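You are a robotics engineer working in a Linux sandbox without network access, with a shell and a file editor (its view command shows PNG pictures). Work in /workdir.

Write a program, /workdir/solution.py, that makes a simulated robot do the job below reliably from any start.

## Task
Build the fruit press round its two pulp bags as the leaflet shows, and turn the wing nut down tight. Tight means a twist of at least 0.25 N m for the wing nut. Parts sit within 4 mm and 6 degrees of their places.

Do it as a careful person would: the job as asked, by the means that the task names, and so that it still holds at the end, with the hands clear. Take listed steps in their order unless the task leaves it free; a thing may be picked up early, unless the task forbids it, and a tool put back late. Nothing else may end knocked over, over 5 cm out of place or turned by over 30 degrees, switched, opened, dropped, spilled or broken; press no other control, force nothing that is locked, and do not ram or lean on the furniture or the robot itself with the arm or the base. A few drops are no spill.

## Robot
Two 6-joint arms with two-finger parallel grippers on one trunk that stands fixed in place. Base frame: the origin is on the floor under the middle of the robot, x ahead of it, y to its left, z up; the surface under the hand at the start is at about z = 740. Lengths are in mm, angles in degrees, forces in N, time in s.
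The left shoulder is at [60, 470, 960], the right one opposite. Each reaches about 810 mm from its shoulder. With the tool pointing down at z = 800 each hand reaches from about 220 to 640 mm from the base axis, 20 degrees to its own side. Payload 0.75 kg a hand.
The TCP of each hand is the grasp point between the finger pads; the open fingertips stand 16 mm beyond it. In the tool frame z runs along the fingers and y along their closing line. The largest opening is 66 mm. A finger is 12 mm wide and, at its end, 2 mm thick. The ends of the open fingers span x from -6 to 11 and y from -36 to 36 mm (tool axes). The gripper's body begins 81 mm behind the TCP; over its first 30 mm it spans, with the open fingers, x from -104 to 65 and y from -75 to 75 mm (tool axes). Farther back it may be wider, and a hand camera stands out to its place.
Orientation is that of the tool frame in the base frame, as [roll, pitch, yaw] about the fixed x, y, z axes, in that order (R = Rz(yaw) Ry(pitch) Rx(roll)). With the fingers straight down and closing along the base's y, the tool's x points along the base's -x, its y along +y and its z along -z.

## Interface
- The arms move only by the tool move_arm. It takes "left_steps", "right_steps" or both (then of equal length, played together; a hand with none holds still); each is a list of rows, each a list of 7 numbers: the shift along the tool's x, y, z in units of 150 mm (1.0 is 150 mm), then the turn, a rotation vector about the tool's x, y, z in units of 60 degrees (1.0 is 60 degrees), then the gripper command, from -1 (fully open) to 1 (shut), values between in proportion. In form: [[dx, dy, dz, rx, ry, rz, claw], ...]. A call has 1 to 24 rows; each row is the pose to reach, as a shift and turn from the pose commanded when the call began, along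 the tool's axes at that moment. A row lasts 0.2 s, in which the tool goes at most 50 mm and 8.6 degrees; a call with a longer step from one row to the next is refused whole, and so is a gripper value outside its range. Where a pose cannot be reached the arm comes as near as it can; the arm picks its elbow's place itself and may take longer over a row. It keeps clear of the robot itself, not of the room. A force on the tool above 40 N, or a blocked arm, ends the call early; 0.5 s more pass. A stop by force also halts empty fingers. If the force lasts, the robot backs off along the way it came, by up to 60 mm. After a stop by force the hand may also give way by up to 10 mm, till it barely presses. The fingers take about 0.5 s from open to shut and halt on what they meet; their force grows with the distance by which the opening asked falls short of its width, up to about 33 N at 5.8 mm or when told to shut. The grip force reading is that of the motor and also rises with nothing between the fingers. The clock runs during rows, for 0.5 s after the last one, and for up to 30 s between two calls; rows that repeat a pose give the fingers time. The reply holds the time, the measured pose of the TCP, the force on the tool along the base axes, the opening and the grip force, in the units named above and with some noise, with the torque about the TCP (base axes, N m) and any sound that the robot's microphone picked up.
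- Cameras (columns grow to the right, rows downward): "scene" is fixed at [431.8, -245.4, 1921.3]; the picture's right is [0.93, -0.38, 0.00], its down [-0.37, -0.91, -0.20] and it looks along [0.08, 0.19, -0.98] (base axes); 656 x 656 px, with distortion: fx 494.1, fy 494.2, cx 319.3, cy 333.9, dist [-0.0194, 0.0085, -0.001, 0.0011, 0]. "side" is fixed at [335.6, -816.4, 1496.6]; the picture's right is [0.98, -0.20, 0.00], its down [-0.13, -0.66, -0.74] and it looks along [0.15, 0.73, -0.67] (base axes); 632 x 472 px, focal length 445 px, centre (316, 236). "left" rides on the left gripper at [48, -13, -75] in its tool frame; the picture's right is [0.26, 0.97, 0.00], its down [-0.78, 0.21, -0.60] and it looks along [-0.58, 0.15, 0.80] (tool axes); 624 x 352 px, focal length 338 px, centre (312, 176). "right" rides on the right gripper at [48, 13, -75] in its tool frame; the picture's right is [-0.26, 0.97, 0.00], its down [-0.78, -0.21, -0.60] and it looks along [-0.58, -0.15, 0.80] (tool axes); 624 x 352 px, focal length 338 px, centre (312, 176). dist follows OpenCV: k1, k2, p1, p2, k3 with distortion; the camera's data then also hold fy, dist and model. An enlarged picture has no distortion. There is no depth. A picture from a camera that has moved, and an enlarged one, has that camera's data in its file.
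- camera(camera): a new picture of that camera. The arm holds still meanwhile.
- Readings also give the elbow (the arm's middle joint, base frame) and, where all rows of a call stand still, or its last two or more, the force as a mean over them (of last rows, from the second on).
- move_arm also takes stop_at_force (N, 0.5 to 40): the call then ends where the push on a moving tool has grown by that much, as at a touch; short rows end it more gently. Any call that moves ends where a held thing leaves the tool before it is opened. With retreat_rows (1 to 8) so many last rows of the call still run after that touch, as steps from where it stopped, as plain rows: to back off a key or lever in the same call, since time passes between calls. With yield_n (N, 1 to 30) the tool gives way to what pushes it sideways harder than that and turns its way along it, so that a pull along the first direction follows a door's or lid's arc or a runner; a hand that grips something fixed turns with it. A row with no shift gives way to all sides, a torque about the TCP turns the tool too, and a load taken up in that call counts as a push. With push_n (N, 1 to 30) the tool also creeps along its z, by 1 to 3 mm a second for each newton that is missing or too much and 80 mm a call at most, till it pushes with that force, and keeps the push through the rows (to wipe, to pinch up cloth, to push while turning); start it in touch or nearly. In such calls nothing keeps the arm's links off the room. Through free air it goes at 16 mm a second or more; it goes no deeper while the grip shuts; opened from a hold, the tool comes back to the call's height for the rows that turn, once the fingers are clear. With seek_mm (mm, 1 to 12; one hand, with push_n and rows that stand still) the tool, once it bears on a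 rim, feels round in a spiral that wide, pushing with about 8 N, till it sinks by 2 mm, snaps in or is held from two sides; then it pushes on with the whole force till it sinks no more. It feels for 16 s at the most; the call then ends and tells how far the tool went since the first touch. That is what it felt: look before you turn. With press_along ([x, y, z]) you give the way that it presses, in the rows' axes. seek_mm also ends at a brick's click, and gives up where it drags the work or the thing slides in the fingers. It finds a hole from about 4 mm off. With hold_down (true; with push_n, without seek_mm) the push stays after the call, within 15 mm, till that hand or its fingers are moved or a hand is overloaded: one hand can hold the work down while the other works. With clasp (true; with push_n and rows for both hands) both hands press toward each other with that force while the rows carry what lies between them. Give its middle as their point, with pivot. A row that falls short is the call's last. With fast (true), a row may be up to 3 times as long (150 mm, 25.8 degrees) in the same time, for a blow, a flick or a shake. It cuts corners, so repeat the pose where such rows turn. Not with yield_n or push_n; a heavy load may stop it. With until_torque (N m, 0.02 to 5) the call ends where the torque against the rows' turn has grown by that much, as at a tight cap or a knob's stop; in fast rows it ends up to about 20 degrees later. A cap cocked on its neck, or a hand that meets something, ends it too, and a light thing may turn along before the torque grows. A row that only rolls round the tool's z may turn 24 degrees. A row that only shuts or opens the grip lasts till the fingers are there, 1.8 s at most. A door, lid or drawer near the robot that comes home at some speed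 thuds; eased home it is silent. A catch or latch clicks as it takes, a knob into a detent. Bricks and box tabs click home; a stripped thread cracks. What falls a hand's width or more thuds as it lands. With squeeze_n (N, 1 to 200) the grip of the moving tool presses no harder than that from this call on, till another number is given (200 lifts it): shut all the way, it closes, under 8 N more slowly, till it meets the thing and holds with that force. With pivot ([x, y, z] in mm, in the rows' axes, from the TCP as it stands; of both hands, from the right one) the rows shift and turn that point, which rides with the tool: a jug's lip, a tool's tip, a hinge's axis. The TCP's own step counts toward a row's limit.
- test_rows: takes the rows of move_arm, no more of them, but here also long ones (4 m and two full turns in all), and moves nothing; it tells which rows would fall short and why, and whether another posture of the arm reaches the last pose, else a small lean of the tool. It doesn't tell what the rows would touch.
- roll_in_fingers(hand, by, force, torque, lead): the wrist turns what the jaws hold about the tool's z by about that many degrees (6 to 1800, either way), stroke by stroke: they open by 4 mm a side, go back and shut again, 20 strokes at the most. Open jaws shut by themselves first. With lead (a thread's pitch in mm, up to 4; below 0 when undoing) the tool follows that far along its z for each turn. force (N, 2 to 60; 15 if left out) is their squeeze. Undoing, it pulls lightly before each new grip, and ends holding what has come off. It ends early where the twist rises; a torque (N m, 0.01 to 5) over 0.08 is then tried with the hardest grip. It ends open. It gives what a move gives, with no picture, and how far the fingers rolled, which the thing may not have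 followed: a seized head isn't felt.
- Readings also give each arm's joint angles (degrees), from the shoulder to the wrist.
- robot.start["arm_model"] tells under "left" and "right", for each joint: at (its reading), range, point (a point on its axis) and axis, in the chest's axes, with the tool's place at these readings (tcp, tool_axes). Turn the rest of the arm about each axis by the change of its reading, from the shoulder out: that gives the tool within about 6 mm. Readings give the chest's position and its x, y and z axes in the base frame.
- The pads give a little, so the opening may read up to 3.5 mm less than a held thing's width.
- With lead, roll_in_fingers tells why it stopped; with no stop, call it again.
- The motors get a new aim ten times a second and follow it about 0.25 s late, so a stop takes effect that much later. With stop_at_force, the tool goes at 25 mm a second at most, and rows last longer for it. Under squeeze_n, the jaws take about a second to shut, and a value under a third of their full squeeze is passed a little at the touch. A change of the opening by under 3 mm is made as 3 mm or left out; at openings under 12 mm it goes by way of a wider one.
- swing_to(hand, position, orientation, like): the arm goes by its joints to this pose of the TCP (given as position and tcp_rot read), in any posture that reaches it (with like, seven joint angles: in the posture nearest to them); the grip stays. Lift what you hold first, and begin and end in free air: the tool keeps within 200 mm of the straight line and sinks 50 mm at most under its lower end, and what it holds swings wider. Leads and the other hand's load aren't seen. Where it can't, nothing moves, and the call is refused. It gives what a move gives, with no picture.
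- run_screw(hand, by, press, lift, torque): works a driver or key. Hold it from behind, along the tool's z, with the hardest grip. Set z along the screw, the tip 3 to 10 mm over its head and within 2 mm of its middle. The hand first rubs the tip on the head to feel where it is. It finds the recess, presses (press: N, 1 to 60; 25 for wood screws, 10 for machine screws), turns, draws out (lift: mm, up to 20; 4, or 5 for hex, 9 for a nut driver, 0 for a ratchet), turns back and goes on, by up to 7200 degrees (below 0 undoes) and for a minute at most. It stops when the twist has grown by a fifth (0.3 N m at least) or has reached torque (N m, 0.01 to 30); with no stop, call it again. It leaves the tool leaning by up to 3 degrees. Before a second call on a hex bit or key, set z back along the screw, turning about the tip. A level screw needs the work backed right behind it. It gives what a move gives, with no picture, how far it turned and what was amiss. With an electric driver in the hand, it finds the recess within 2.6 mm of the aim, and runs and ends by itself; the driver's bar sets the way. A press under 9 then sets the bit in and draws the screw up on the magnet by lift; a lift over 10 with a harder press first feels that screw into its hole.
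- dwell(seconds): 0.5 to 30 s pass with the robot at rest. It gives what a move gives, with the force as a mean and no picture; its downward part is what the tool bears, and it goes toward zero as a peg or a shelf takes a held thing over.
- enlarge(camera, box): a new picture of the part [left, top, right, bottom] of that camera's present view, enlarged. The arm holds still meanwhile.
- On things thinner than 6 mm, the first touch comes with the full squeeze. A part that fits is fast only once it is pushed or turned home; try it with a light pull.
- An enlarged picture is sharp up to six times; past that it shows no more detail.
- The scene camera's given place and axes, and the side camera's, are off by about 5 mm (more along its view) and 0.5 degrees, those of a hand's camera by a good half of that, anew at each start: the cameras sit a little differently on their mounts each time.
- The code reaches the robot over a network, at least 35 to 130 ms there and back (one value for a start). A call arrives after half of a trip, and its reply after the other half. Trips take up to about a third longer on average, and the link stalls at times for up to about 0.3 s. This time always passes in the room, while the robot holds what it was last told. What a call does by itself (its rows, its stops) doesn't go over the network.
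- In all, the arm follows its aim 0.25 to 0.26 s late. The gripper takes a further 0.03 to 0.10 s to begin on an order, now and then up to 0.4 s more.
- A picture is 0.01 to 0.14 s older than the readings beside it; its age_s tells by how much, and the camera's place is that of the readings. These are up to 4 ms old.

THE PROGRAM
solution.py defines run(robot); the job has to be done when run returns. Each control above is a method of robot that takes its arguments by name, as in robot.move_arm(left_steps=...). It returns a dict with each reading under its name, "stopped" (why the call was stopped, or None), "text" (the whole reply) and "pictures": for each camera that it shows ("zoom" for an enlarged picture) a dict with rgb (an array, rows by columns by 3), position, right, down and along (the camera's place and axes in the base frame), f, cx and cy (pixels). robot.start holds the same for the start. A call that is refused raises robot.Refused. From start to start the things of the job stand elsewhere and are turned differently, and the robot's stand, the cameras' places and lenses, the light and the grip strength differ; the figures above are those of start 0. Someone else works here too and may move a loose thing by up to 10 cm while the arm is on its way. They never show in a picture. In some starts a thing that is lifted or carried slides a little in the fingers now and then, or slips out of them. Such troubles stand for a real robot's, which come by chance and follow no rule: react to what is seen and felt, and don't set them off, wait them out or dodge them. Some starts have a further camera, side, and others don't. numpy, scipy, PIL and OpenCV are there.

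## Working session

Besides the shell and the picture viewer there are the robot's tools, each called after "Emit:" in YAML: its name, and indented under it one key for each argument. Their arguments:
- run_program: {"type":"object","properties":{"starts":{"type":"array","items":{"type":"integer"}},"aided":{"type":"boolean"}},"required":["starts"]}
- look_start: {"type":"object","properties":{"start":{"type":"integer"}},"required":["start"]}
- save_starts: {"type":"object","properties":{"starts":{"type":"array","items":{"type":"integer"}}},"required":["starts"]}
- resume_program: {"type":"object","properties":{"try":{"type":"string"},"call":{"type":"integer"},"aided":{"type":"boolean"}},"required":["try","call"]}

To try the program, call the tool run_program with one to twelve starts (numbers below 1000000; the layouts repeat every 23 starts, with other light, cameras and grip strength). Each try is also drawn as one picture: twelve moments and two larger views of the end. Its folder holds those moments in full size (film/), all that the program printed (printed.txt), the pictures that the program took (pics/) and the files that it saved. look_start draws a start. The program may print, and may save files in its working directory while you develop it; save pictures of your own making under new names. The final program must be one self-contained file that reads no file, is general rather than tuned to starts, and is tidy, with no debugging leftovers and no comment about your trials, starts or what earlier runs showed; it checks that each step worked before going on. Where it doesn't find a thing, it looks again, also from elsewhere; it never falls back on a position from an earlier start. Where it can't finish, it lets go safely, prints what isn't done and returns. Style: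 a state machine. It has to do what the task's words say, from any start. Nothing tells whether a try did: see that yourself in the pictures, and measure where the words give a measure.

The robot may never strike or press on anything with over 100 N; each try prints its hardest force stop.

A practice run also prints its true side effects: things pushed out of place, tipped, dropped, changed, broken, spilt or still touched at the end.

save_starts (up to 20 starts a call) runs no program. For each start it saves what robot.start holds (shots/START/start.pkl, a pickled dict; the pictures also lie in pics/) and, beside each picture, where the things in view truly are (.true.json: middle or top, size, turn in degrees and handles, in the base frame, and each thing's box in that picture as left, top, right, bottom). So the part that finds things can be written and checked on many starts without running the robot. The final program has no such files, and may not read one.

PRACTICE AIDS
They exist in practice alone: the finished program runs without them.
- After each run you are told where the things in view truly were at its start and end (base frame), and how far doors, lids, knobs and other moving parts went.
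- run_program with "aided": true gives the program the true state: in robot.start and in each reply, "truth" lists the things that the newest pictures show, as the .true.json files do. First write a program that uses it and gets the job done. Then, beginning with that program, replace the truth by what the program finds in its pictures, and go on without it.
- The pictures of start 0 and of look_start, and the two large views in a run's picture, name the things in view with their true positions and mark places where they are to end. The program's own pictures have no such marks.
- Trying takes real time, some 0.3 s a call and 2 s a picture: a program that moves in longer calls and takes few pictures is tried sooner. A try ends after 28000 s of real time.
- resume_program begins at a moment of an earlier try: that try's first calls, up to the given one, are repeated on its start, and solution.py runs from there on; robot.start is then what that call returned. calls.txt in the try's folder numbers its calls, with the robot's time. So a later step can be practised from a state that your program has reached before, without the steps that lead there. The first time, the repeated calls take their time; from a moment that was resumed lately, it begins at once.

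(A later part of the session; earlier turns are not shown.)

```bash
cd /workdir && ls src && wc -l src/*.py && cp -r src tmp/src_v8 && cat build.sh && cat tmp/m_exp.py && cat devlog.py
```

```text
10_geometry.py
20_kit.py
25_parts.py
30_vision.py
35_finder.py
40_arm_model.py
45_arm.py
50_planner.py
52_nudging.py
55_leaflet.py
60_cell.py
70_skills.py
75_nut.py
80_machine.py
   296 src/10_geometry.py
    22 src/20_kit.py
   151 src/25_parts.py
   347 src/30_vision.py
   161 src/35_finder.py
   208 src/40_arm_model.py
   257 src/45_arm.py
   431 src/50_planner.py
   233 src/52_nudging.py
    19 src/55_leaflet.py
   193 src/60_cell.py
   339 src/70_skills.py
   141 src/75_nut.py
   230 src/80_machine.py
  3028 total
#!/bin/bash
# usage: build.sh [extra dev files]; lib.py = the sources alone, solution.py = sources + extras
cd /workdir; cat src/*.py > lib.py; cat lib.py "$@" > solution.py
def main(b):
    D.cap=2500
    b.run()


# ======================================================================== development only
import pickle, time, os, traceback, sys
np.set_printoptions(precision=1, suppress=True, linewidth=250)
class D: move={}; cap=1e9; log=None; pics=0; time=0; calls=0; servo=[]; n=0; fits=[]; robot=None; states={}; real={}
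def LOG(*a):
    if D.log is None: D.log=open('log.txt','w',buffering=1)
    print(f'{D.time:.0f}s c{D.calls} u{time.process_time():.0f}',*a,file=D.log)
class Spy:
    def __init__(s,r): s.r=r; s.start=r.start; s.Refused=r.Refused
    def __getattr__(s,name):
        f=getattr(s.r,name)
        def g(**k):
            if D.time>D.cap: raise Enough()
            t0=time.time()
            try: r=f(**k)
            except s.Refused as e: LOG('REFUSED',name,e); raise
            if name=='swing_to': LOG('  swing_to',np.round(k['like']),r[k['hand']+'_joint angles'])
            D.calls+=1; D.real[name]=D.real.get(name,0)+time.time()-t0; D.time=r.get('time',D.time); D.reply=r
            if name in('camera','enlarge'):
                D.pics+=1
                for p in r['pictures'].values(): p['index']=D.pics
            else: D.move=r
            for w in ('short','reach','itself','near as','cannot','could not'):
                if name in('move_arm','swing_to') and w in r.get('text','') and not r.get('stopped'): LOG('TEXT',r['text'][max(0,r['text'].index(w)-80):r['text'].index(w)+120].replace('\n',' ')); break
            if r.get('stopped'): LOG('STOPPED',name,r['stopped'],[(r.get(h+'_moment'),r.get(h+'_contact_force')) for h in HANDS])
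            return r
        return g
def wrap(owner,name,after=None,before=None):
    f=owner[name] if isinstance(owner,dict) else getattr(owner,name)
    def g(*a,**k):
        b=before(*a,**k) if before else None
        r=f(*a,**k)
        try:
            if after: after(r,b,*a,**k)
        except Exception: LOG('LOGGING',traceback.format_exc()[-300:])
        return r
    if isinstance(owner,dict): owner[name]=g
    else: setattr(owner,name,g)
_of=View.of.__func__
def _of2(cls,picture,*a,**k):
    v=_of(cls,picture,*a,**k); v.index=picture.get('index'); return v
View.of=classmethod(_of2)
def tile(view,part,guess,cover,size=300):
    d=np.linalg.norm(part.middle-view.eye); radius=np.linalg.norm(part.kind.corners,axis=1).max()+18
    k=max(size/(2*radius*view.focal/d),size/view.size[0]); c=np.clip(view.project(part.middle),np.minimum(size/2/k,view.size/2),np.maximum(view.size-size/2/k,view.size/2))
    M=np.array([[k,0,size/2-k*c[0]],[0,k,size/2-k*c[1]]])
    im=cv2.warpAffine((255*(np.clip(view.image[...,::-1]-12,0,255)/255)**.75).astype(np.uint8),M,(size,size))
    e=part.kind.edges.at(part.pose); L=D.cell.built[0].edges
    for e,col,cv in ((e,(0,255,0),cover+part.kind.core.at(part.pose)),(L,(255,128,0),cover.grown(-1)+part.solids)):
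        e=e[view.shown(e,cv)]
        for a,b in zip(view.project(e.points-.4*e.halves),view.project(e.points+.4*e.halves)):
            cv2.line(im,tuple(((M@[*a,1])*16).astype(int).tolist()),tuple(((M@[*b,1])*16).astype(int).tolist()),col,1,cv2.LINE_AA,4)
    cv2.putText(im,f'{D.n}/{getattr(view,"index","")} q{part.quality:.2f}',(3,14),0,.45,(255,255,255),1)
    return im
def _measured(r,b,cell,part,views,frame,sigmas,wide,cover,others=()):
    D.cell=cell; D.n+=1; who=sys._getframe(2).f_code.co_name
    LOG(f'  fit{D.n} {who} {part.kind.name} q{r.quality:.2f} views',[getattr(v,'index',None) for v in views],'d',twist(inv(frame)@r.pose@inv(part.pose)@frame),'at',r.middle)
    os.makedirs('fits',exist_ok=True)
    if views: cv2.imwrite(f'fits/{D.n:03d}.jpg',np.hstack([tile(v,r,part,cover) for v in views]),[1,88])
    D.fits.append(dict(n=D.n,who=who,kind=part.kind.name,guess=part.pose,pose=r.pose,q=r.quality,frame=frame,sigmas=sigmas,wide=wide,cover=(cover.planes.astype(np.float32),cover.corners.astype(np.float32)) if who!='close_in' else None,built=[(p.kind.name,p.pose) for p in cell.built],
        views=[dict(index=getattr(v,'index',None),T=v.T,doubt=v.doubt,q=getattr(v,'q',None),opening=getattr(v,'opening',None),cover=(v.cover.planes.astype(np.float32),v.cover.corners.astype(np.float32))) for v in views],arms=[(a.q,a.opening,a.tool) for a in cell.arms]))
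wrap(Cell,'measure',_measured)
_refine=locate_camera
def _located(r,T0,view,*a):
    LOG(f'    cam {getattr(view,"index","top")}',*((f'q{r.quality:.2f} n{r.count}',r.d[:3],r.d[3:].round(2).tolist()) if r else ['none']))
wrap(globals(),'locate_camera',_located)
def _zoomed(r,T0,cell,*a):
    if np.abs(T0-cell.press).max()>1e-6: LOG('    PRESS MOVED to',twist(cell.press)[[0,1,5]])
wrap(Cell,'press_zoom',_zoomed,lambda cell,*a:cell.press.copy())
_solve=Fit.solve
def _solve2(f,*a,**k):
    r=_solve(f,*a,**k)
    if f.edges is BASE.edges: LOG(f'    pan q{f.quality:.2f} n{f.count}',f.d[[0,1,5]])
    return r
Fit.solve=_solve2
def _glided(r,q0,arm,*tools,**k):
    want=arm.joints(tools[-1],arm.q); aim=joints_near(arm.hand,arm.q,arm.aim)
    D.servo.append(dict(hand=arm.hand,q0=q0,want=want,aim=aim,q=arm.q,weight=arm.slack.weight,kind=arm.load and arm.load.kind.name,free=k.get('free',True),legs=len(tools),time=D.time,state=arm.slack.state.copy(),force=D.move[arm.hand+'_contact_force'],op='glide'))
    foot=PAD if not arm.load else apply(arm.load.pose,arm.load.kind.corners)[np.argsort(apply(arm.held.pose,arm.load.kind.corners)[:,2])[:len(arm.load.kind.corners)//2]].mean(0)
    LOG(f'  glide {arm.hand[0]}{"" if k.get("free",True) else "*"} {np.linalg.norm(arm.tool[:3,3]-arm.calibration.tool(q0)[:3,3]):.0f}mm miss',arm.miss(tools[-1],foot),'F',np.round(D.move[arm.hand+'_contact_force']),*(['M',D.move[arm.hand+'_moment']] if 'until_torque' in k else []),f'open {arm.opening}')
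wrap(Arm,'glide',_glided,lambda arm,*a,**k:arm.q.copy())
def _swung(r,q0,arm,*stops):
    q=stops[-1]
    D.servo.append(dict(hand=arm.hand,q0=q0,want=q,aim=joints_near(arm.hand,arm.q,arm.aim),q=arm.q,weight=arm.slack.weight,kind=arm.load and arm.load.kind.name,free=True,time=D.time,op='swing'))
    LOG(f'  swing {arm.hand[0]}',q.round().astype(int),len(stops),'err',arm.q-q)
wrap(Arm,'swing',_swung,lambda arm,*a:arm.q.copy())
wrap(Arm,'set_jaws',lambda r,b,arm,o,*a,**k:LOG(f'  jaws {arm.hand[0]} {o:.0f} -> {arm.opening} force',D.move.get(arm.hand+'_finger_force')))
def _surveyed(r,b,cell,*a):
    LOG('survey',' '.join(f'{p.kind.name[:3]}{p.middle.round().astype(int).tolist()}q{p.quality*100:.0f}'.replace(', ',',') for p in cell.loose))
    for a in cell.arms: LOG('cal',a.hand,a.calibration.values[6:12],a.calibration.values[16:])
wrap(Cell,'survey',_surveyed)
def _finder(r,b,f,top,views,parts):
    D.finder=f
wrap(Finder,'__init__',_finder)
def _top(r,b,cell,*a):
    f=D.finder; im=(255*(np.clip(f.top.image[...,::-1]-12,0,255)/255)**.8).astype(np.uint8)
    for p in f.parts:
        e=p.kind.edges.at(p.pose); e=e[f.top.shown(e,p.kind.core.at(p.pose))]
        cv2.polylines(im,f.top.project(e.points[:,None]+e.halves[:,None]*[[.5],[-.5]]).round().astype(np.int32),False,(0,255,0),1)
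    cv2.imwrite(f'survey{D.pics}.jpg',cv2.rotate(im,cv2.ROTATE_90_COUNTERCLOCKWISE))
    pickle.dump(dict(scene=cell.scene,pics=D.pics,built=[(p.kind.name,p.pose) for p in cell.built],loose=[(p.kind.name,p.pose,p.quality) for p in cell.loose],views=[dict(index=v.index,T=v.T,doubt=v.doubt,cover=(v.cover.planes,v.cover.corners)) for v in f.views[1:]]),open(f'survey{D.pics}.pkl','wb')); D.finder=None
wrap(Cell,'survey',_top)
wrap(globals(),'look_at_nut',lambda r,b,cell,t:LOG(f'NUT asked {t:.0f} went {r:.0f} z {cell.built[-1].middle[2]:.2f} yaw {azimuth(cell.built[-1].pose[:,0]):.0f} gap {thread_left(cell):.2f}'))
wrap(globals(),'plan_twisting',lambda r,b,*a:LOG('TWIST',r[0].hand,'dir',r[1][:3,2],'x',r[1][:3,0],'q',r[2].q[0].round(),'angle',r[3]))
wrap(globals(),'plan_cranking',lambda r,b,*a:LOG('CRANK',r[0].hand,r[1],r[2].round()))
wrap(globals(),'twist_nut',lambda r,b,*a:LOG('TWISTED hand %.0f nut %.0f resisted %s'%r))
def _seated(r,T0,arm,T):
    who=sys._getframe(2).f_code.co_name
    if who=='examine': LOG('  EXAMINED moved',twist(shift(-PAD)@arm.load.pose@inv(T0)@shift(PAD)),'pad',apply(inv(arm.load.pose),PAD[None])[0])
wrap(globals(),'seat',_seated,lambda arm,T:arm.load.pose.copy())
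def _examined(r,b,cell,arm):
    D.n+=1; os.makedirs('fits',exist_ok=True); cv2.imwrite(f'fits/{D.n:03d}.jpg',np.hstack([tile(v,arm.held,arm.held,Solids()) for v in D.lv[-4:]]),[1,88]); LOG(f'  fit{D.n} examine')
D.lv=[]
wrap(globals(),'load_views',lambda r,b,*a:setattr(D,'lv',D.lv[-2:]+r))
wrap(globals(),'examine',_examined)
wrap(globals(),'inspect',lambda r,b,cell,part:LOG('  MISFIT',r.kind.name,np.round(misfit(r,part.pose),2).tolist(),twist(shift(-part.middle)@r.pose@pose(part.pose[:3,:3].T))))
class Enough(BaseException): pass
def describe(p):
    if isinstance(p,tuple): return 'pass '+describe(p[1])
    if isinstance(p,Nudge): return f'nudge {"TIP " if p.tips else "top " if p.touch[2]<-3 else "side "}{p.part.kind.name}{p.part.middle.round()} {p.arm.hand} tip{apply(p.tool,FINGERTIP[None])[0].round()} dir{p.tool[:3,2].round(2).tolist()} stroke{p.stroke.round()} to{p.outcome[:3,3].round()} score {p.score:.1f}'
    if isinstance(p,Taking): return f'take {p.part.kind.name}{p.part.middle.round()} {p.arm.hand} w{p.width:.0f} pad{apply(p.grasp,PAD[None])[0].round()} dir{p.tool[:3,2].round(2).tolist()} q{p.q.round()} way{p.way.shifts[1].round()} then {p.taker and p.taker.hand} score {p.score:.1f} skew {np.linalg.norm(twist(inv(p.grasp)@p.approach)[3:]):.0f}'
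    if isinstance(p,Putting): return f'put {p.goal[:3,3].round()} drop {p.drop} q{p.way_in.q[0].round()} in{p.way_in.shifts.round().tolist()} back{p.way_back.shifts[1].round()} score {p.score:.1f}'
    return str(p)
def snapshot(b):
    c=b.cell; P=lambda ps:[(p.kind.name,p.pose,p.quality) for p in ps]
    return dict(calls=D.calls,left=len(b.jobs),loose=P(c.loose),built=P(c.built),scene=c.scene,close_up=c.close_up,whole={k:(v[:,:,:0] if k=='rgb' else v) for k,v in c.robot.start['pictures']['scene'].items()},
        arms=[dict(aim=a.aim,q=a.q,claw=a.claw,opening=a.opening,width=a.width,cal=dict(a.calibration.__dict__),slack={k:np.copy(v) for k,v in a.slack.__dict__.items() if k!='hand'},load=a.load and P([a.load])[0]) for a in c.arms])
for _s in State:
    if _s is not State.END:
        def _before(b,_s=_s):
            D.cell=b.cell; LOG(_s.name,b.jobs and b.job.kind.name,describe(b.plan) if _s.name in('PICK','HAND_OVER','PUT','NUDGE','ADJUST') else '')
            if b.cell.scene is not None: D.states[D.calls,_s.name]=snapshot(b)
        def _state(b,f=getattr(Builder,_s.name.lower()),before=_before):
            try: before(b)
            except Exception: LOG('LOGGING',traceback.format_exc()[-300:])
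            try: return f(b)
            except Trouble as e:
                if 'sent' in str(e) or 'reach' in str(e): LOG('  q',[a.q.round() for a in b.cell.arms],[f.name for f in traceback.extract_tb(e.__traceback__)])
                raise
            except Exception: LOG(traceback.format_exc()); raise
        setattr(Builder,_s.name.lower(),_state)
_print=print
def print(*a,**k):
    _print(*a,**k)
    if 'file' not in k: LOG('PRINT',*a)
def main(builder): builder.run()
def resume_from(robot): return None
def run(robot):
    try:
        spy=Spy(robot); src=resume_from(robot)
        if src:
            folder,call=src[:2]; folder='/workdir/runs/'+folder; D.time=robot.start.get('time',0)
            spy.start=pickle.load(open(folder+'/start.pkl' if os.path.exists(folder+'/start.pkl') else '/workdir/shots/%s/start.pkl'%folder.split('start')[1],'rb'))
        pickle.dump({k:v for k,v in spy.start.items() if k!='truth'},open('start.pkl','wb'))
        b=Builder(spy)
        if src:
            S=pickle.load(open(folder+'/states.pkl','rb')); key=[k for k in S if k[0]==call][-1]; restore(b,S[key]); b.jobs=b.jobs[len(b.jobs)-S[key]['left']:]; D.calls=call; D.state=State[key[1]]; b.jobs and b.rate_grasps()
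        main(b)
    except Enough: _print('cut off'); LOG('cut off')
    except Exception: LOG(traceback.format_exc()); _print(traceback.format_exc()[-600:])
    finally:
        pickle.dump(dict(servo=D.servo,fits=D.fits),open('data.pkl','wb')); pickle.dump(D.states,open('states.pkl','wb'))
        _print(f'time {D.time:.0f} calls {D.calls} pics {D.pics} cpu {time.process_time():.0f}'); LOG({k:round(v) for k,v in D.real.items()})
KIND={k.name:k for k in KINDS+(BASE,)}
def restore(b,s):
    c=b.cell; P=lambda ps:[Part(KIND[n],np.array(T),q) for n,T,q in ps]
    c.loose,c.built,c.scene=P(s['loose']),P(s['built']),s['scene']; c.close_up=s['close_up']; c.stands=RACK_SOLID+FURNITURE+TRUNK.at(s['arms'][0]['cal']['base'])
    for a,t in zip(c.arms,s['arms']):
        a.aim,a.q,a.claw,a.opening,a.width=t['aim'],t['q'],t['claw'],t['opening'],t['width']; a.calibration.__dict__.update(t['cal']); a.slack.__dict__.update(t['slack']); a.slack.weight=float(a.slack.weight)
        a.load=t['load'] and P([t['load']])[0]
```

```bash
cd /workdir && cat src/80_machine.py
```

```text
# ---------------------------------------------------------------- the state machine

class State(enum.Enum):
    (START, SURVEY, CHOOSE, NUDGE, PICK, EXAMINE, CARRY, HAND_OVER, PUT, LAY_DOWN, CHECK, ADJUST, CRANK, TIGHTEN,
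     RECOVER, FINISH, END) = range(17)


class Builder:
    """Works through the leaflet. Each state is a method that returns the next state."""
    # How many setbacks it takes for one part, and in all, before it gives up.
    PATIENCE, ENDURANCE = 15, 60

    def __init__(self, robot):
        self.cell, self.jobs, self.tight = Cell(robot), list(LEAFLET), False
        self.plan = self.values = self.placed = self.sought = self.troubled = None
        self.surveys = self.passes = self.adjustments = self.twists = 0
        self.mishaps = self.misses = self.setbacks = self.all_setbacks = 0
        self.failures, self.nudges, self.flaws = [], [], []

    @property
    def job(self):
        return self.jobs[0].at(self.cell.press)

    @property
    def holder(self):
        return next((arm for arm in self.cell.arms if arm.load), None)

    def run(self, state=State.START):
        while state is not State.END:
            try:
                state = getattr(self, state.name.lower())()
            except (Trouble, self.cell.robot.Refused, ArithmeticError, LookupError, ValueError, cv2.error) as trouble:
                print(f"{state.name}: {trouble}")
                self.troubled, state = state, self.set_back(State.RECOVER)

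    def set_back(self, state):
        """Counts a setback; gives the state, or FINISH if there have been too many."""
        self.setbacks, self.all_setbacks = self.setbacks + 1, self.all_setbacks + 1
        return state if self.setbacks < self.PATIENCE and self.all_setbacks < self.ENDURANCE else State.FINISH

    def start(self):
        self.cell.find_press()
        return State.SURVEY

    def survey(self):
        """Looks round the part with which something went otherwise than planned; if it is not there, all over the bench."""
        sought, self.sought = self.sought, None
        self.surveys += 1
        self.cell.survey(30 * heading(137 * self.surveys) * (self.surveys > 1), sought)
        return State.SURVEY if sought and self.cell.lacks(sought.kind) else State.CHOOSE

    def rate_grasps(self):
        self.values = {arm: self.job.values(arm, self.cell.obstacles()) for arm in self.cell.arms}

    def plan_for(self, parts):
        """A Taking of one of the parts; a Nudge instead if there is none, or only a doubtful one."""
        task = self.cell.arms, parts, self.job, self.values, self.cell.obstacles, self.failures
        taking, stuck = plan_taking(*task), self.misses % 3 == 2
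        doubtful = taking and taking.skew > 20 and self.job.kind.weight < LIGHT and len(self.nudges) % 4 < 3
        nudge = plan_nudging(*task, self.nudges) if not taking or stuck or doubtful else None
        return nudge if nudge and (not taking or stuck or nudge.final or taking.score < 3) else taking

    def choose(self):
        """Plans to take a part for the next place, or to move one so that it can be taken.
        One that lies on the press goes first; if it is stuck in the place itself, it has to stay."""
        cell, job = self.cell, self.job
        parts = [part for part in cell.loose if part.kind is job.kind]
        if not parts:
            raise Trouble(f"no {job.kind.name} is in view")
        self.rate_grasps()
        on_press = [part for part in parts if np.hypot(*part.middle[:2]) < 100 and part.middle[2] > 800]
        for some in filter(None, (on_press, parts)):
            self.plan = self.plan_for(some)
            if self.plan:
                return State.NUDGE if isinstance(self.plan, Nudge) else State.PICK
            for part in on_press:
                if np.linalg.norm(part.middle - job.middle) < 15:
                    cell.loose.remove(part)
                    self.flaws.append(f"set a {part.kind.name} right")
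                    return self.build_in(part)
        raise Trouble(f"no {job.kind.name} can be taken")

    def attempt(self, skill):
        """Carries out the plan for a loose part; if that fails, the part has to be found anew."""
        part, tool = self.plan.part, self.plan.tool
        self.sought = part
        try:
            return skill(self.cell, self.plan)
        except Trouble:
            self.failures.append(tool)
            self.misses, part.quality = self.misses + 1, 0.0
            raise

    def nudge(self):
        self.nudges.append(self.plan)
        self.attempt(nudge_part)
        self.misses = 0
        return self.set_back(State.SURVEY)

    def pick(self):
        self.passes = self.mishaps = self.adjustments = 0
        return State.CARRY if self.attempt(pick) else State.EXAMINE

    def examine(self):
        """Finds out how the load sits now. The hoop would swivel if it were held out sideways."""
        arm = self.holder
        if arm.load.kind is not HOOP:
            examine(self.cell, arm)
        elif not look_in_hand(self.cell, arm) or abs(arm.opening - HOOP_WALL) > 2.2:
            return State.LAY_DOWN
        return State.CARRY

    def carry(self):
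        """Plans to put the load in its place, else to pass it to the other hand, else to lay it down."""
        arm, other, obstacles = self.holder, self.cell.other(self.holder), self.cell.obstacles()
        self.placed = self.sought = None
        if self.mishaps >= 3:
            return State.LAY_DOWN
        hold = arm, arm.load, arm.width
        putting, passing = plan_putting(*hold, self.job, obstacles), None
        poor = not self.passes and putting and putting.score < self.values[other].max() - PASSING - 2
        if poor or (not putting and self.passes < 4):
            passing = plan_passing(*hold, other, self.values[other], obstacles)
        if not putting and not passing and self.passes < 3 and arm.load.kind.weight < LIGHT:
            passing = plan_lending(*hold, other, self.values[arm], obstacles)
        self.plan = passing or putting
        return State.HAND_OVER if passing else State.PUT if putting else State.LAY_DOWN

    def hand_over(self):
        as_planned = hand_over(self.cell, self.holder, *self.plan)
        self.passes += 1
        return State.CARRY if as_planned else State.EXAMINE

    def put(self):
        self.cell.travel(self.holder, self.plan.way_in.q[-1], self.plan.sweep)
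        self.placed = Part(self.job.kind, self.plan.goal)
        put(self.cell, self.holder, self.job, self.plan, self.placed)
        return State.CHECK

    def lay_down(self):
        self.sought = lay_down(self.cell, self.holder)
        return self.set_back(State.SURVEY)

    def check(self):
        """Measures the part that was just put; it may need shifting, or taking out again."""
        cell, seen = self.cell, inspect(self.cell, self.placed)
        level, height = misfit(seen, self.placed.pose)
        if seen.quality > CLEAR_FIT and seen.kind in SHIFTABLE and WELL < level < 3 and height < 1 and self.adjustments < 3:
            self.plan = plan_adjusting(cell.arms, seen, self.placed.pose, cell.obstacles())
            if self.plan:
                return State.ADJUST
        self.placed = None
        if seen.quality < CLEAR_FIT:
            raise Trouble(f"the {seen.kind.name} is not in its place")
        if max(level, height) < 1:
            return self.build_in(seen)
        print(f"CHECK: the {seen.kind.name} does not sit right")
        cell.loose.append(seen)
        return self.set_back(State.CHOOSE)

    def adjust(self):
        self.adjustments += 1
        self.cell.loose.append(self.plan.part)
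        try:
            adjust(self.cell, self.plan, self.placed.pose)
        finally:
            self.cell.loose.remove(self.plan.part)
        return State.CHECK

    def build_in(self, part):
        self.cell.built.append(part)
        self.jobs.pop(0)
        self.setbacks, self.misses, self.nudges = 0, 0, []
        return State.CHOOSE if self.jobs else State.CRANK

    def crank(self):
        if thread_left(self.cell) > STROKE:
            crank_nut(self.cell)
        return State.TIGHTEN

    def tighten(self):
        """The nut is tight when, at the end of its thread, it holds out against jaws that bear on its wings."""
        turned, went, resisted = twist_nut(self.cell)
        self.twists += 1
        self.tight = turned - went > ON_WINGS + (0 if resisted else 10) and thread_left(self.cell) < 1
        if self.tight:
            return State.FINISH
        return State.CRANK if went > 8 and self.twists < 40 else self.set_back(State.CRANK)

    def recover(self):
        """Frees the hands, and finds out what they hold."""
        cell = self.cell
        self.mishaps += 1
        reply = cell.robot.dwell(seconds=0.5)
        for arm in cell.arms:
            arm.read(reply)
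            if arm.opening < 4:
                arm.hold(None)
        for arm in sorted(cell.arms, key=lambda arm: arm.load is not None):
            other = cell.other(arm)
            near = other.solids() + bodies(filter(None, (other.load and other.held, not self.holder and self.placed)))
            if not arm.load and arm.claw == 1 and arm.opening > 4:
                arm.set_jaws(arm.opening + 2 * STAND_OFF)
            if arm.room(arm.q, cell.obstacles() + GROUND + near) < 15:
                back_off(cell, arm, [Z] if arm.load else backward(arm.tool), near)
        if self.holder:
            return State.CARRY if self.troubled is State.EXAMINE else State.EXAMINE
        if not self.jobs:
            self.jobs, self.placed = LEAFLET[-1:], cell.built.pop()
        if self.setbacks % 4 == 3:
            self.sought = None
        return State.START if cell.scene is None else State.CHECK if self.placed else State.SURVEY

    def finish(self):
        """Lets go, clears the hands, and tells what is left to do."""
        steps = [functools.partial(lay_down, self.cell, self.holder)] * (self.holder is not None)
        for step in steps + [functools.partial(self.cell.park, arm) for arm in self.cell.arms]:
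            try:
                step()
            except (Trouble, self.cell.robot.Refused) as trouble:
                print(f"FINISH: {trouble}")
        left = self.flaws + [f"fit the {job.kind.name}" for job in self.jobs] + ["tighten the wing nut"] * (not self.tight)
        print("Not done: " + ", ".join(left) if left else "The press is built and the wing nut is tight.")
        return State.END


def run(robot):
    Builder(robot).run()
```

```bash
cd /workdir && cat src/70_skills.py
```

```text
# ---------------------------------------------------------------- handling parts

# How far off a part may be at first and at worst: on the bench, in the other hand, in the jaws, in the press.
ON_BENCH = (2.5, 2.5, 2, 2.5, 2.5, 3), (10, 10, 4, 6, 6, 12)
OFFERED = (2, 2, 2, 2.5, 2.5, 2.5), (6, 6, 6, 10, 10, 10)
IN_JAWS = (2.5, 1.5, 2.5, 3, 4, 3), (7, 3, 7, 9, 18, 9)
JUST_SEEN = (1.5, 1.5, 1.5, 1.5, 2, 1.5), (5, 3, 5, 5, 15, 5)
IN_PLACE = (2, 2, 2, 2, 2, 3), (7, 7, 14, 10, 10, 10)
# A bag shows only its top in the press, but stands upright there.
UPRIGHT = (3, 3, 2, 0.3, 0.3, 4), IN_PLACE[1]
# How far off a part may be that has slipped in the jaws.
ASTRAY = (8, 2, 8, 5, 7, 5)
# How far a bag drifts away from the hand as it drops into the press.
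DRIFT = 1.2
# The parts that can be shifted once they lie in the press, and the misfit up to which a part sits well.
SHIFTABLE, WELL = (BAG, BOARD, BLOCK), 0.7


def in_place(part):
    return UPRIGHT if part.kind is BAG else IN_PLACE


def check_hold(arm):
    """Makes sure that the load is still between the jaws."""
    if arm.opening < 4:
        kind = arm.load.kind
        arm.hold(None)
        raise Trouble(f"the {kind.name} has left the {arm.hand} hand")


def close_in(cell, taking, sigmas, cover):
    """From the outer end of its way in, an arm comes up to the part, measuring it as it goes.
    The farther the part seems to be from where it was, the more clearly it has to show."""
    arm, part, views = taking.arm, taking.part, []
    guess, obstacles = Part(part.kind, part.pose), cell.obstacles(part)
    for offset in taking.way.shifts[::-1]:
        arm.glide(shift(offset) @ taking.tool)
        views.append(arm.picture(cover))
        views[-1].doubt = Calibration.SCATTER
        seen = cell.measure(guess, views, shift(guess.middle), *sigmas, obstacles)
        found = seen.quality > CLEAR_FIT + np.interp(np.linalg.norm(seen.middle - guess.middle), (10, 20), (0, 0.2))
        if found:
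            part.pose = seen.pose
    if not found:
        raise Trouble(f"the {part.kind.name} is not where it was")
    if (obstacles + cover).gap(hand_points(taking.tool, taking.opening), HAND_BALLS[:, 3], 0).min() < -4:
        raise Trouble(f"the {part.kind.name} lies otherwise than it seemed")
    arm.settle(shift(taking.way.shifts[0]) @ taking.tool, PAD, 3.0, 3, 1.0)
    arm.glide(taking.tool, pace=10)


def take(cell, taking, sigmas, cover):
    """An arm closes in on the part and grips it."""
    arm, part = taking.arm, taking.part
    close_in(cell, taking, sigmas, cover)
    arm.settle(taking.tool, PAD, 1.5, 2)
    if np.linalg.norm(arm.miss(taking.tool, PAD)) > 7:
        raise Trouble(f"the {arm.hand} hand meets something on its way to the {part.kind.name}")
    grasp = inv(part.pose) @ arm.tool
    arm.set_jaws(0)
    arm.width = taking.width
    if not -8 < arm.opening - arm.width < 9:
        raise Trouble(f"the {arm.hand} hand did not get hold of the {part.kind.name}")
    arm.hold(Part(part.kind, inv(grasp)))


def load_views(cell, arm):
    """Views of the load from the hand's own camera and from the scene camera."""
    check_hold(arm)
    other = cell.other(arm).solids()
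    views = [arm.picture(other), cell.zoom(arm.held.middle, 120, (arm.solids() + other).grown(3))]
    views[0].doubt, views[1].doubt = np.zeros((6, 6)), 4 * views[1].doubt
    return views


def seat(arm, T):
    """Notes that the load is at the world pose T."""
    arm.load.pose, arm.width = inv(arm.tool) @ T, max(arm.width, arm.opening + 1)
    # A block's two sides differ by less than a picture shows; the opening tells which one the jaws hold.
    if arm.load.kind is BLOCK and (arm.opening > 22.1) != (abs(arm.load.pose[1, 2]) > 0.7):
        arm.load.pose = arm.load.pose @ turn(Y, 90)


def look_in_hand(cell, arm, grasp=None):
    """Finds how the load sits in the jaws, which may have squared it to a grasp.
    Tells whether it shows clearly, and much as it was when they shut."""
    views, before = load_views(cell, arm), arm.load.pose
    expected = Part(arm.load.kind, arm.tool @ (before if grasp is None else inv(grasp)))
    seen = cell.measure(expected, views, arm.tool @ shift(PAD), *IN_JAWS, Solids())
    seat(arm, seen.pose if seen.quality > CLEAR_FIT else expected.pose)
    return seen.quality > CLEAR_FIT and gone(arm.tool @ before, seen.pose) < 12


def examine(cell, arm):
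    """Holds the load out in two postures, and finds it however it has swivelled or slid in the jaws."""
    cell.park(cell.other(arm))
    tools, q = plan_showing(arm, cell.obstacles())
    cell.travel(arm, q)
    views = []
    for tool in tools:
        before = arm.tool
        arm.glide(tool, spin=7)
        for view in views:
            view.move(arm.tool @ inv(before))
        views += load_views(cell, arm)
    kind, pad = arm.load.kind, arm.tool @ shift(PAD)
    fits = {angle: Fit(kind.edges, pad @ turn(Y, angle) @ inv(pad) @ arm.held.pose, views, pad, spread(ASTRAY),
                       body=kind.core).solve((6, 4, 3, 2), count=480, keep=2) for angle in range(-180, 180, 15)}
    worth = {fit: fit.merit - 0.2 * fit.count - abs(angle) / 25 for angle, fit in fits.items()
             if HAND_SOLID.distance(apply(inv(arm.tool) @ fit.pose, kind.dots), 0).min() > -3}
    best = max(worth, key=worth.get, default=None)
    if not best or best.quality < CLEAR_FIT * kind.contrast:
        raise Trouble(f"the {kind.name} does not show clearly in the hand")
    seat(arm, best.pose)


def back_off(cell, arm, liked, extra=Solids()):
    """Moves an arm, with its load, out of a tight spot."""
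    way = way_out(arm, arm.tool, arm.q, arm.opening, cell.obstacles() + extra, liked, arm.load)
    try:
        arm.glide(*(way.outward(arm.tool) if way else [shift(50 * unit(liked[0])) @ arm.tool]))
    except OutOfReach:
        arm.swing(arm.q + 7 * LIFT)


def work_loose(cell, arm):
    """Rocks a load that is jammed upright about its foot, pulling gently; tells whether it came up."""
    held, angles = arm.held, np.arange(-24, 25, 4)
    axis, foot = held.pose[:3, 1], held.middle - 48 * Z
    tools = shift(foot) @ turn(axis, angles) @ shift(-foot) @ arm.tool
    q = arm.calibration.joints(tools)[:, int(arm.q[4] < 0)]
    barred = ~np.isfinite(comfort(q)) | (arm.room(np.nan_to_num(q), bodies(cell.loose + cell.built)) < 2)
    ends = [len(angles) // 2 + way * max(np.append(barred[len(angles) // 2::way], True).argmax() - 1, 0) for way in (1, -1)]
    forces = 12 * Z + np.outer((4, -4, 0), np.cross(axis, Z))
    for _ in range(30):
        risen = arm.held.middle[2] - held.middle[2]
        if risen > 30 or arm.opening < 4:
            return True
        arm.glide(*shift(risen * Z) @ tools[[*ends, len(angles) // 2]], forces=forces)
    return False


def lift(cell, arm):
    """Lifts the load off the bench; lets go of it if it is stuck."""
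    try:
        return back_off(cell, arm, [Z])
    except Trouble:
        if arm.load.kind is STAVE and abs(arm.held.pose[2, 2]) > 0.9 and work_loose(cell, arm):
            return back_off(cell, arm, [Z])
    arm.glide(arm.tool, free=False)
    arm.hold(None)
    raise Trouble(f"what the {arm.hand} hand took does not come up")


def pick(cell, taking):
    """Picks a part up; tells whether it sits in the jaws as planned."""
    arm = taking.arm
    arm.set_jaws(taking.opening)
    cell.travel(arm, taking.way.q[-1], taking.way.q)
    take(cell, taking, ON_BENCH, cell.other(arm).solids())
    cell.loose.remove(taking.part)
    lift(cell, arm)
    return look_in_hand(cell, arm, taking.grasp)


def hover(cell, nudge, sigmas):
    """Brings the fingertips to just off the part."""
    arm = nudge.arm
    arm.set_jaws(nudge.opening)
    cell.travel(arm, nudge.way.q[-1], nudge.way.q)
    close_in(cell, nudge, sigmas, cell.other(arm).solids())
    arm.settle(nudge.tool, FINGERTIP, 1.5, 2)


def drag(nudge, stroke, tolerance):
    """Touches the part and makes a stroke, aiming farther and farther till the fingertips have got there."""
    arm, force = nudge.arm, -Z * (5 if unit(nudge.touch)[2] < -0.5 else 1)
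    arm.glide(shift(nudge.touch) @ nudge.tool, pace=6, forces=force)
    aim = there = shift(stroke) @ arm.tool
    for _ in range(10):
        arm.glide(aim, pace=6 if aim is there else 50, forces=force)
        miss = arm.miss(there, FINGERTIP) * [1, 1, 0]
        if np.linalg.norm(miss) < tolerance:
            break
        aim = shift(-miss.clip(-10, 10)) @ aim
    arm.glide(arm.tool, forces=force)
    arm.glide(arm.tool, shift(-nudge.touch) @ arm.tool, forces=0 * Z)


def nudge_part(cell, nudge):
    """Slides a part along the bench, or stands it up."""
    arm, part = nudge.arm, nudge.part
    change, axes = nudge.outcome @ inv(part.pose), [unit(nudge.stroke), -Z]
    hover(cell, nudge, ON_BENCH)
    if nudge.tips:
        arm.glide(*shift(nudge.touch + TIPPING[:, :2] @ axes) @ nudge.tool, pace=7.5, forces=TIPPING[:, 2:] @ axes)
    else:
        drag(nudge, nudge.stroke, min(np.linalg.norm(nudge.stroke) / 5, 6))
    part.pose, part.quality = change @ part.pose, 0.0
    back_off(cell, arm, backward(arm.tool))


def adjust(cell, nudge, goal):
    """Drags a part in the press to its goal."""
    hover(cell, nudge, in_place(nudge.part))
    tip = apply(nudge.tool, FINGERTIP[None])
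    drag(nudge, (apply(goal @ inv(nudge.part.pose), tip) - tip)[0] * [1, 1, 0], 0.8)
    back_off(cell, nudge.arm, backward(nudge.arm.tool))


def hand_over(cell, giver, q, taking):
    """The giver holds its load out at the readings q, and the other arm takes it; tells whether it sits as planned."""
    taker = taking.arm
    if giver.room(q, taker.solids()) < 25:
        cell.park(taker)
    cell.travel(giver, q)
    giver.glide(giver.calibration.tool(q))
    if not look_in_hand(cell, giver):
        raise Trouble(f"the {giver.load.kind.name} has moved in the hand")
    taking.part.pose = giver.held.pose
    taker.set_jaws(taking.opening)
    if not cell.go(taker, taking.way.q[-1]):
        raise Trouble(f"the {taker.hand} arm finds no way to the other hand")
    try:
        take(cell, taking, OFFERED, giver.solids())
    finally:
        giver.load.pose = inv(giver.tool) @ taking.part.pose
    giver.hold(None)
    giver.set_jaws(giver.width + 2 * STAND_OFF)
    back_off(cell, giver, backward(giver.tool)[1:], taker.solids() + taker.held.solids)
    taker.glide(taker.tool)
    return look_in_hand(cell, taker, taking.grasp)


def measure_load(cell, arm, sigmas):
    """Finds the load next to the press, so that the arm's readings tell where it is."""
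    check_hold(arm)
    views = cell.press_views(arm.held.solids)
    seen = cell.measure(arm.held, views, arm.tool @ shift(PAD), *sigmas, cell.cover)
    if seen.quality < CLEAR_FIT:
        raise Trouble(f"the {seen.kind.name} does not show clearly in the hand")
    arm.load.pose = inv(arm.tool) @ seen.pose


def let_go(arm, putting):
    arm.hold(None)
    arm.set_jaws(arm.width + 2 * LET_GO)
    arm.glide(*putting.way_back.outward(arm.tool))


def put(cell, arm, job, putting, placed):
    """From the outer end of its way in, an arm sets the load into its place, trying again where it catches,
    and lets it go; placed is the part there."""
    kind, other, place = job.kind, cell.other(arm), inv(cell.press) @ putting.goal
    foot = -np.ptp(apply(place, kind.corners)[:, 2]) / 2 * place[2, :3]

    def tool_at(height, offset=0.0):
        return shift(height * Z + offset) @ cell.press @ place @ inv(arm.load.pose)

    def load_point(point):
        return apply(arm.load.pose, point[None])[0]

    sweep, poised = putting.sweep, Part(kind, shift(job.poised * Z) @ putting.goal)
    edges = poised.edges.points
    cell.watch(other, edges[np.argsort(edges[:, 2])[:2 * len(edges) // 3]][::2],
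               cell.cover + arm.solids(arm.joints(tool_at(job.poised), sweep[0])),
               Solids.union(arm.solids(q) for q in sweep) + poised.solids + arm.held.solids)
    arm.glide(tool_at(job.poised + 4, putting.way_in.shifts[1]))
    planned = arm.load.pose
    measure_load(cell, arm, IN_JAWS)
    if gone(planned, arm.load.pose) > 10:
        raise Trouble(f"the {kind.name} has moved in the hand")
    arm.glide(tool_at(job.poised + 4, putting.way_in.shifts[0]), tool_at(job.poised + 4))
    first = max(job.entry - 12, putting.drop)
    for attempt in range(6):
        measure_load(cell, arm, JUST_SEEN)
        dither = 0.4 * attempt * heading(137 * attempt)
        arm.glide(tool_at(job.poised, dither))
        arm.settle(tool_at(job.poised, dither), load_point(foot), job.play)
        heights = np.linspace(first, putting.drop, 1 + int(np.ceil((first - putting.drop) / 45)))
        if all(arm.lower(tool_at(height, dither), load_point(foot)) for height in heights):
            measure_load(cell, arm, JUST_SEEN)
            miss = arm.miss(tool_at(putting.drop), load_point(foot))
            if miss[2] < 4 and np.hypot(*miss[:2]) < 4:
                if kind is BAG:
                    arm.settle(tool_at(putting.drop, -DRIFT * unit(arm.tool[:3, 2] * [1, 1, 0])), load_point(foot), 1.0, 2)
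                placed.pose = cell.press @ place
                return let_go(arm, putting)
        arm.glide(tool_at(job.poised + 4), free=False)
    raise Trouble(f"the {kind.name} does not go into its place")


def lay_down(cell, arm):
    """Sets the load on a free spot of the mat: handily if it can, else as it hangs under the hand."""
    kind = arm.load.kind
    hanging = kind.resting(-arm.load.pose[2, :3])
    for rest in (kind.rests[0], hanging, *kind.rests[1:3], shift(15 * Z) @ hanging):
        job = laying(arm, kind, rest, cell.obstacles())
        putting = plan_putting(arm, arm.load, arm.width, job, cell.obstacles())
        if putting:
            break
    else:
        raise Trouble(f"the {kind.name} cannot be laid down as it is held")
    tool = putting.goal @ inv(arm.load.pose)
    cell.travel(arm, putting.way_in.q[-1], putting.way_in.q)
    poised = shift(job.poised * Z) @ tool
    arm.glide(*putting.way_in.outward(poised)[::-1], poised)
    arm.glide(shift(putting.drop * Z) @ tool, pace=7, free=False)
    laid = Part(kind, shift(putting.goal[2, 3] * Z - arm.held.middle[2] * Z) @ arm.held.pose)
    cell.loose.append(laid)
    let_go(arm, putting)
    return laid


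def misfit(seen, goal):
    """How far a part is off its goal, in units of what is allowed: along the level, and out of it.
    Heights show least well, and a ring may have any turn."""
    x, y, z, roll, pitch, yaw = twist(shift(-goal[:3, 3]) @ seen.pose @ pose(goal[:3, :3].T))
    yaw = 0 if seen.kind in (SLEEVE, HOOP, NUT) else abs(yaw)
    return max(np.hypot(x, y) / 4, yaw / 6), max((abs(z) - 0.7) / 4, np.hypot(roll, pitch) / 6)


def inspect(cell, part):
    """The part as it sits at or near its place in the press. While it does not seem to sit well,
    each arm in turn takes a closer look."""
    place = inv(cell.press) @ part.pose
    others = turn(Z, np.array([30, 60, 90, 120, 150])) if part.kind is NUT else np.zeros((0, 4, 4))
    for arm in (None, *sorted(cell.arms, key=lambda arm: -arm.tool[0, 3])):
        if arm:
            cell.park(cell.other(arm), part.solids)
            cell.watch(arm, part.edges.points[::2], cell.cover, Solids(), part.solids)
        views = cell.press_views(part.solids)
        part.pose = cell.press @ place
        seen = cell.measure(part, views, shift(part.middle), *in_place(part), cell.cover, part.pose @ others)
        if seen.quality > CLEAR_FIT and max(misfit(seen, part.pose)) < (1 if arm else WELL):
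            break
    return seen
```

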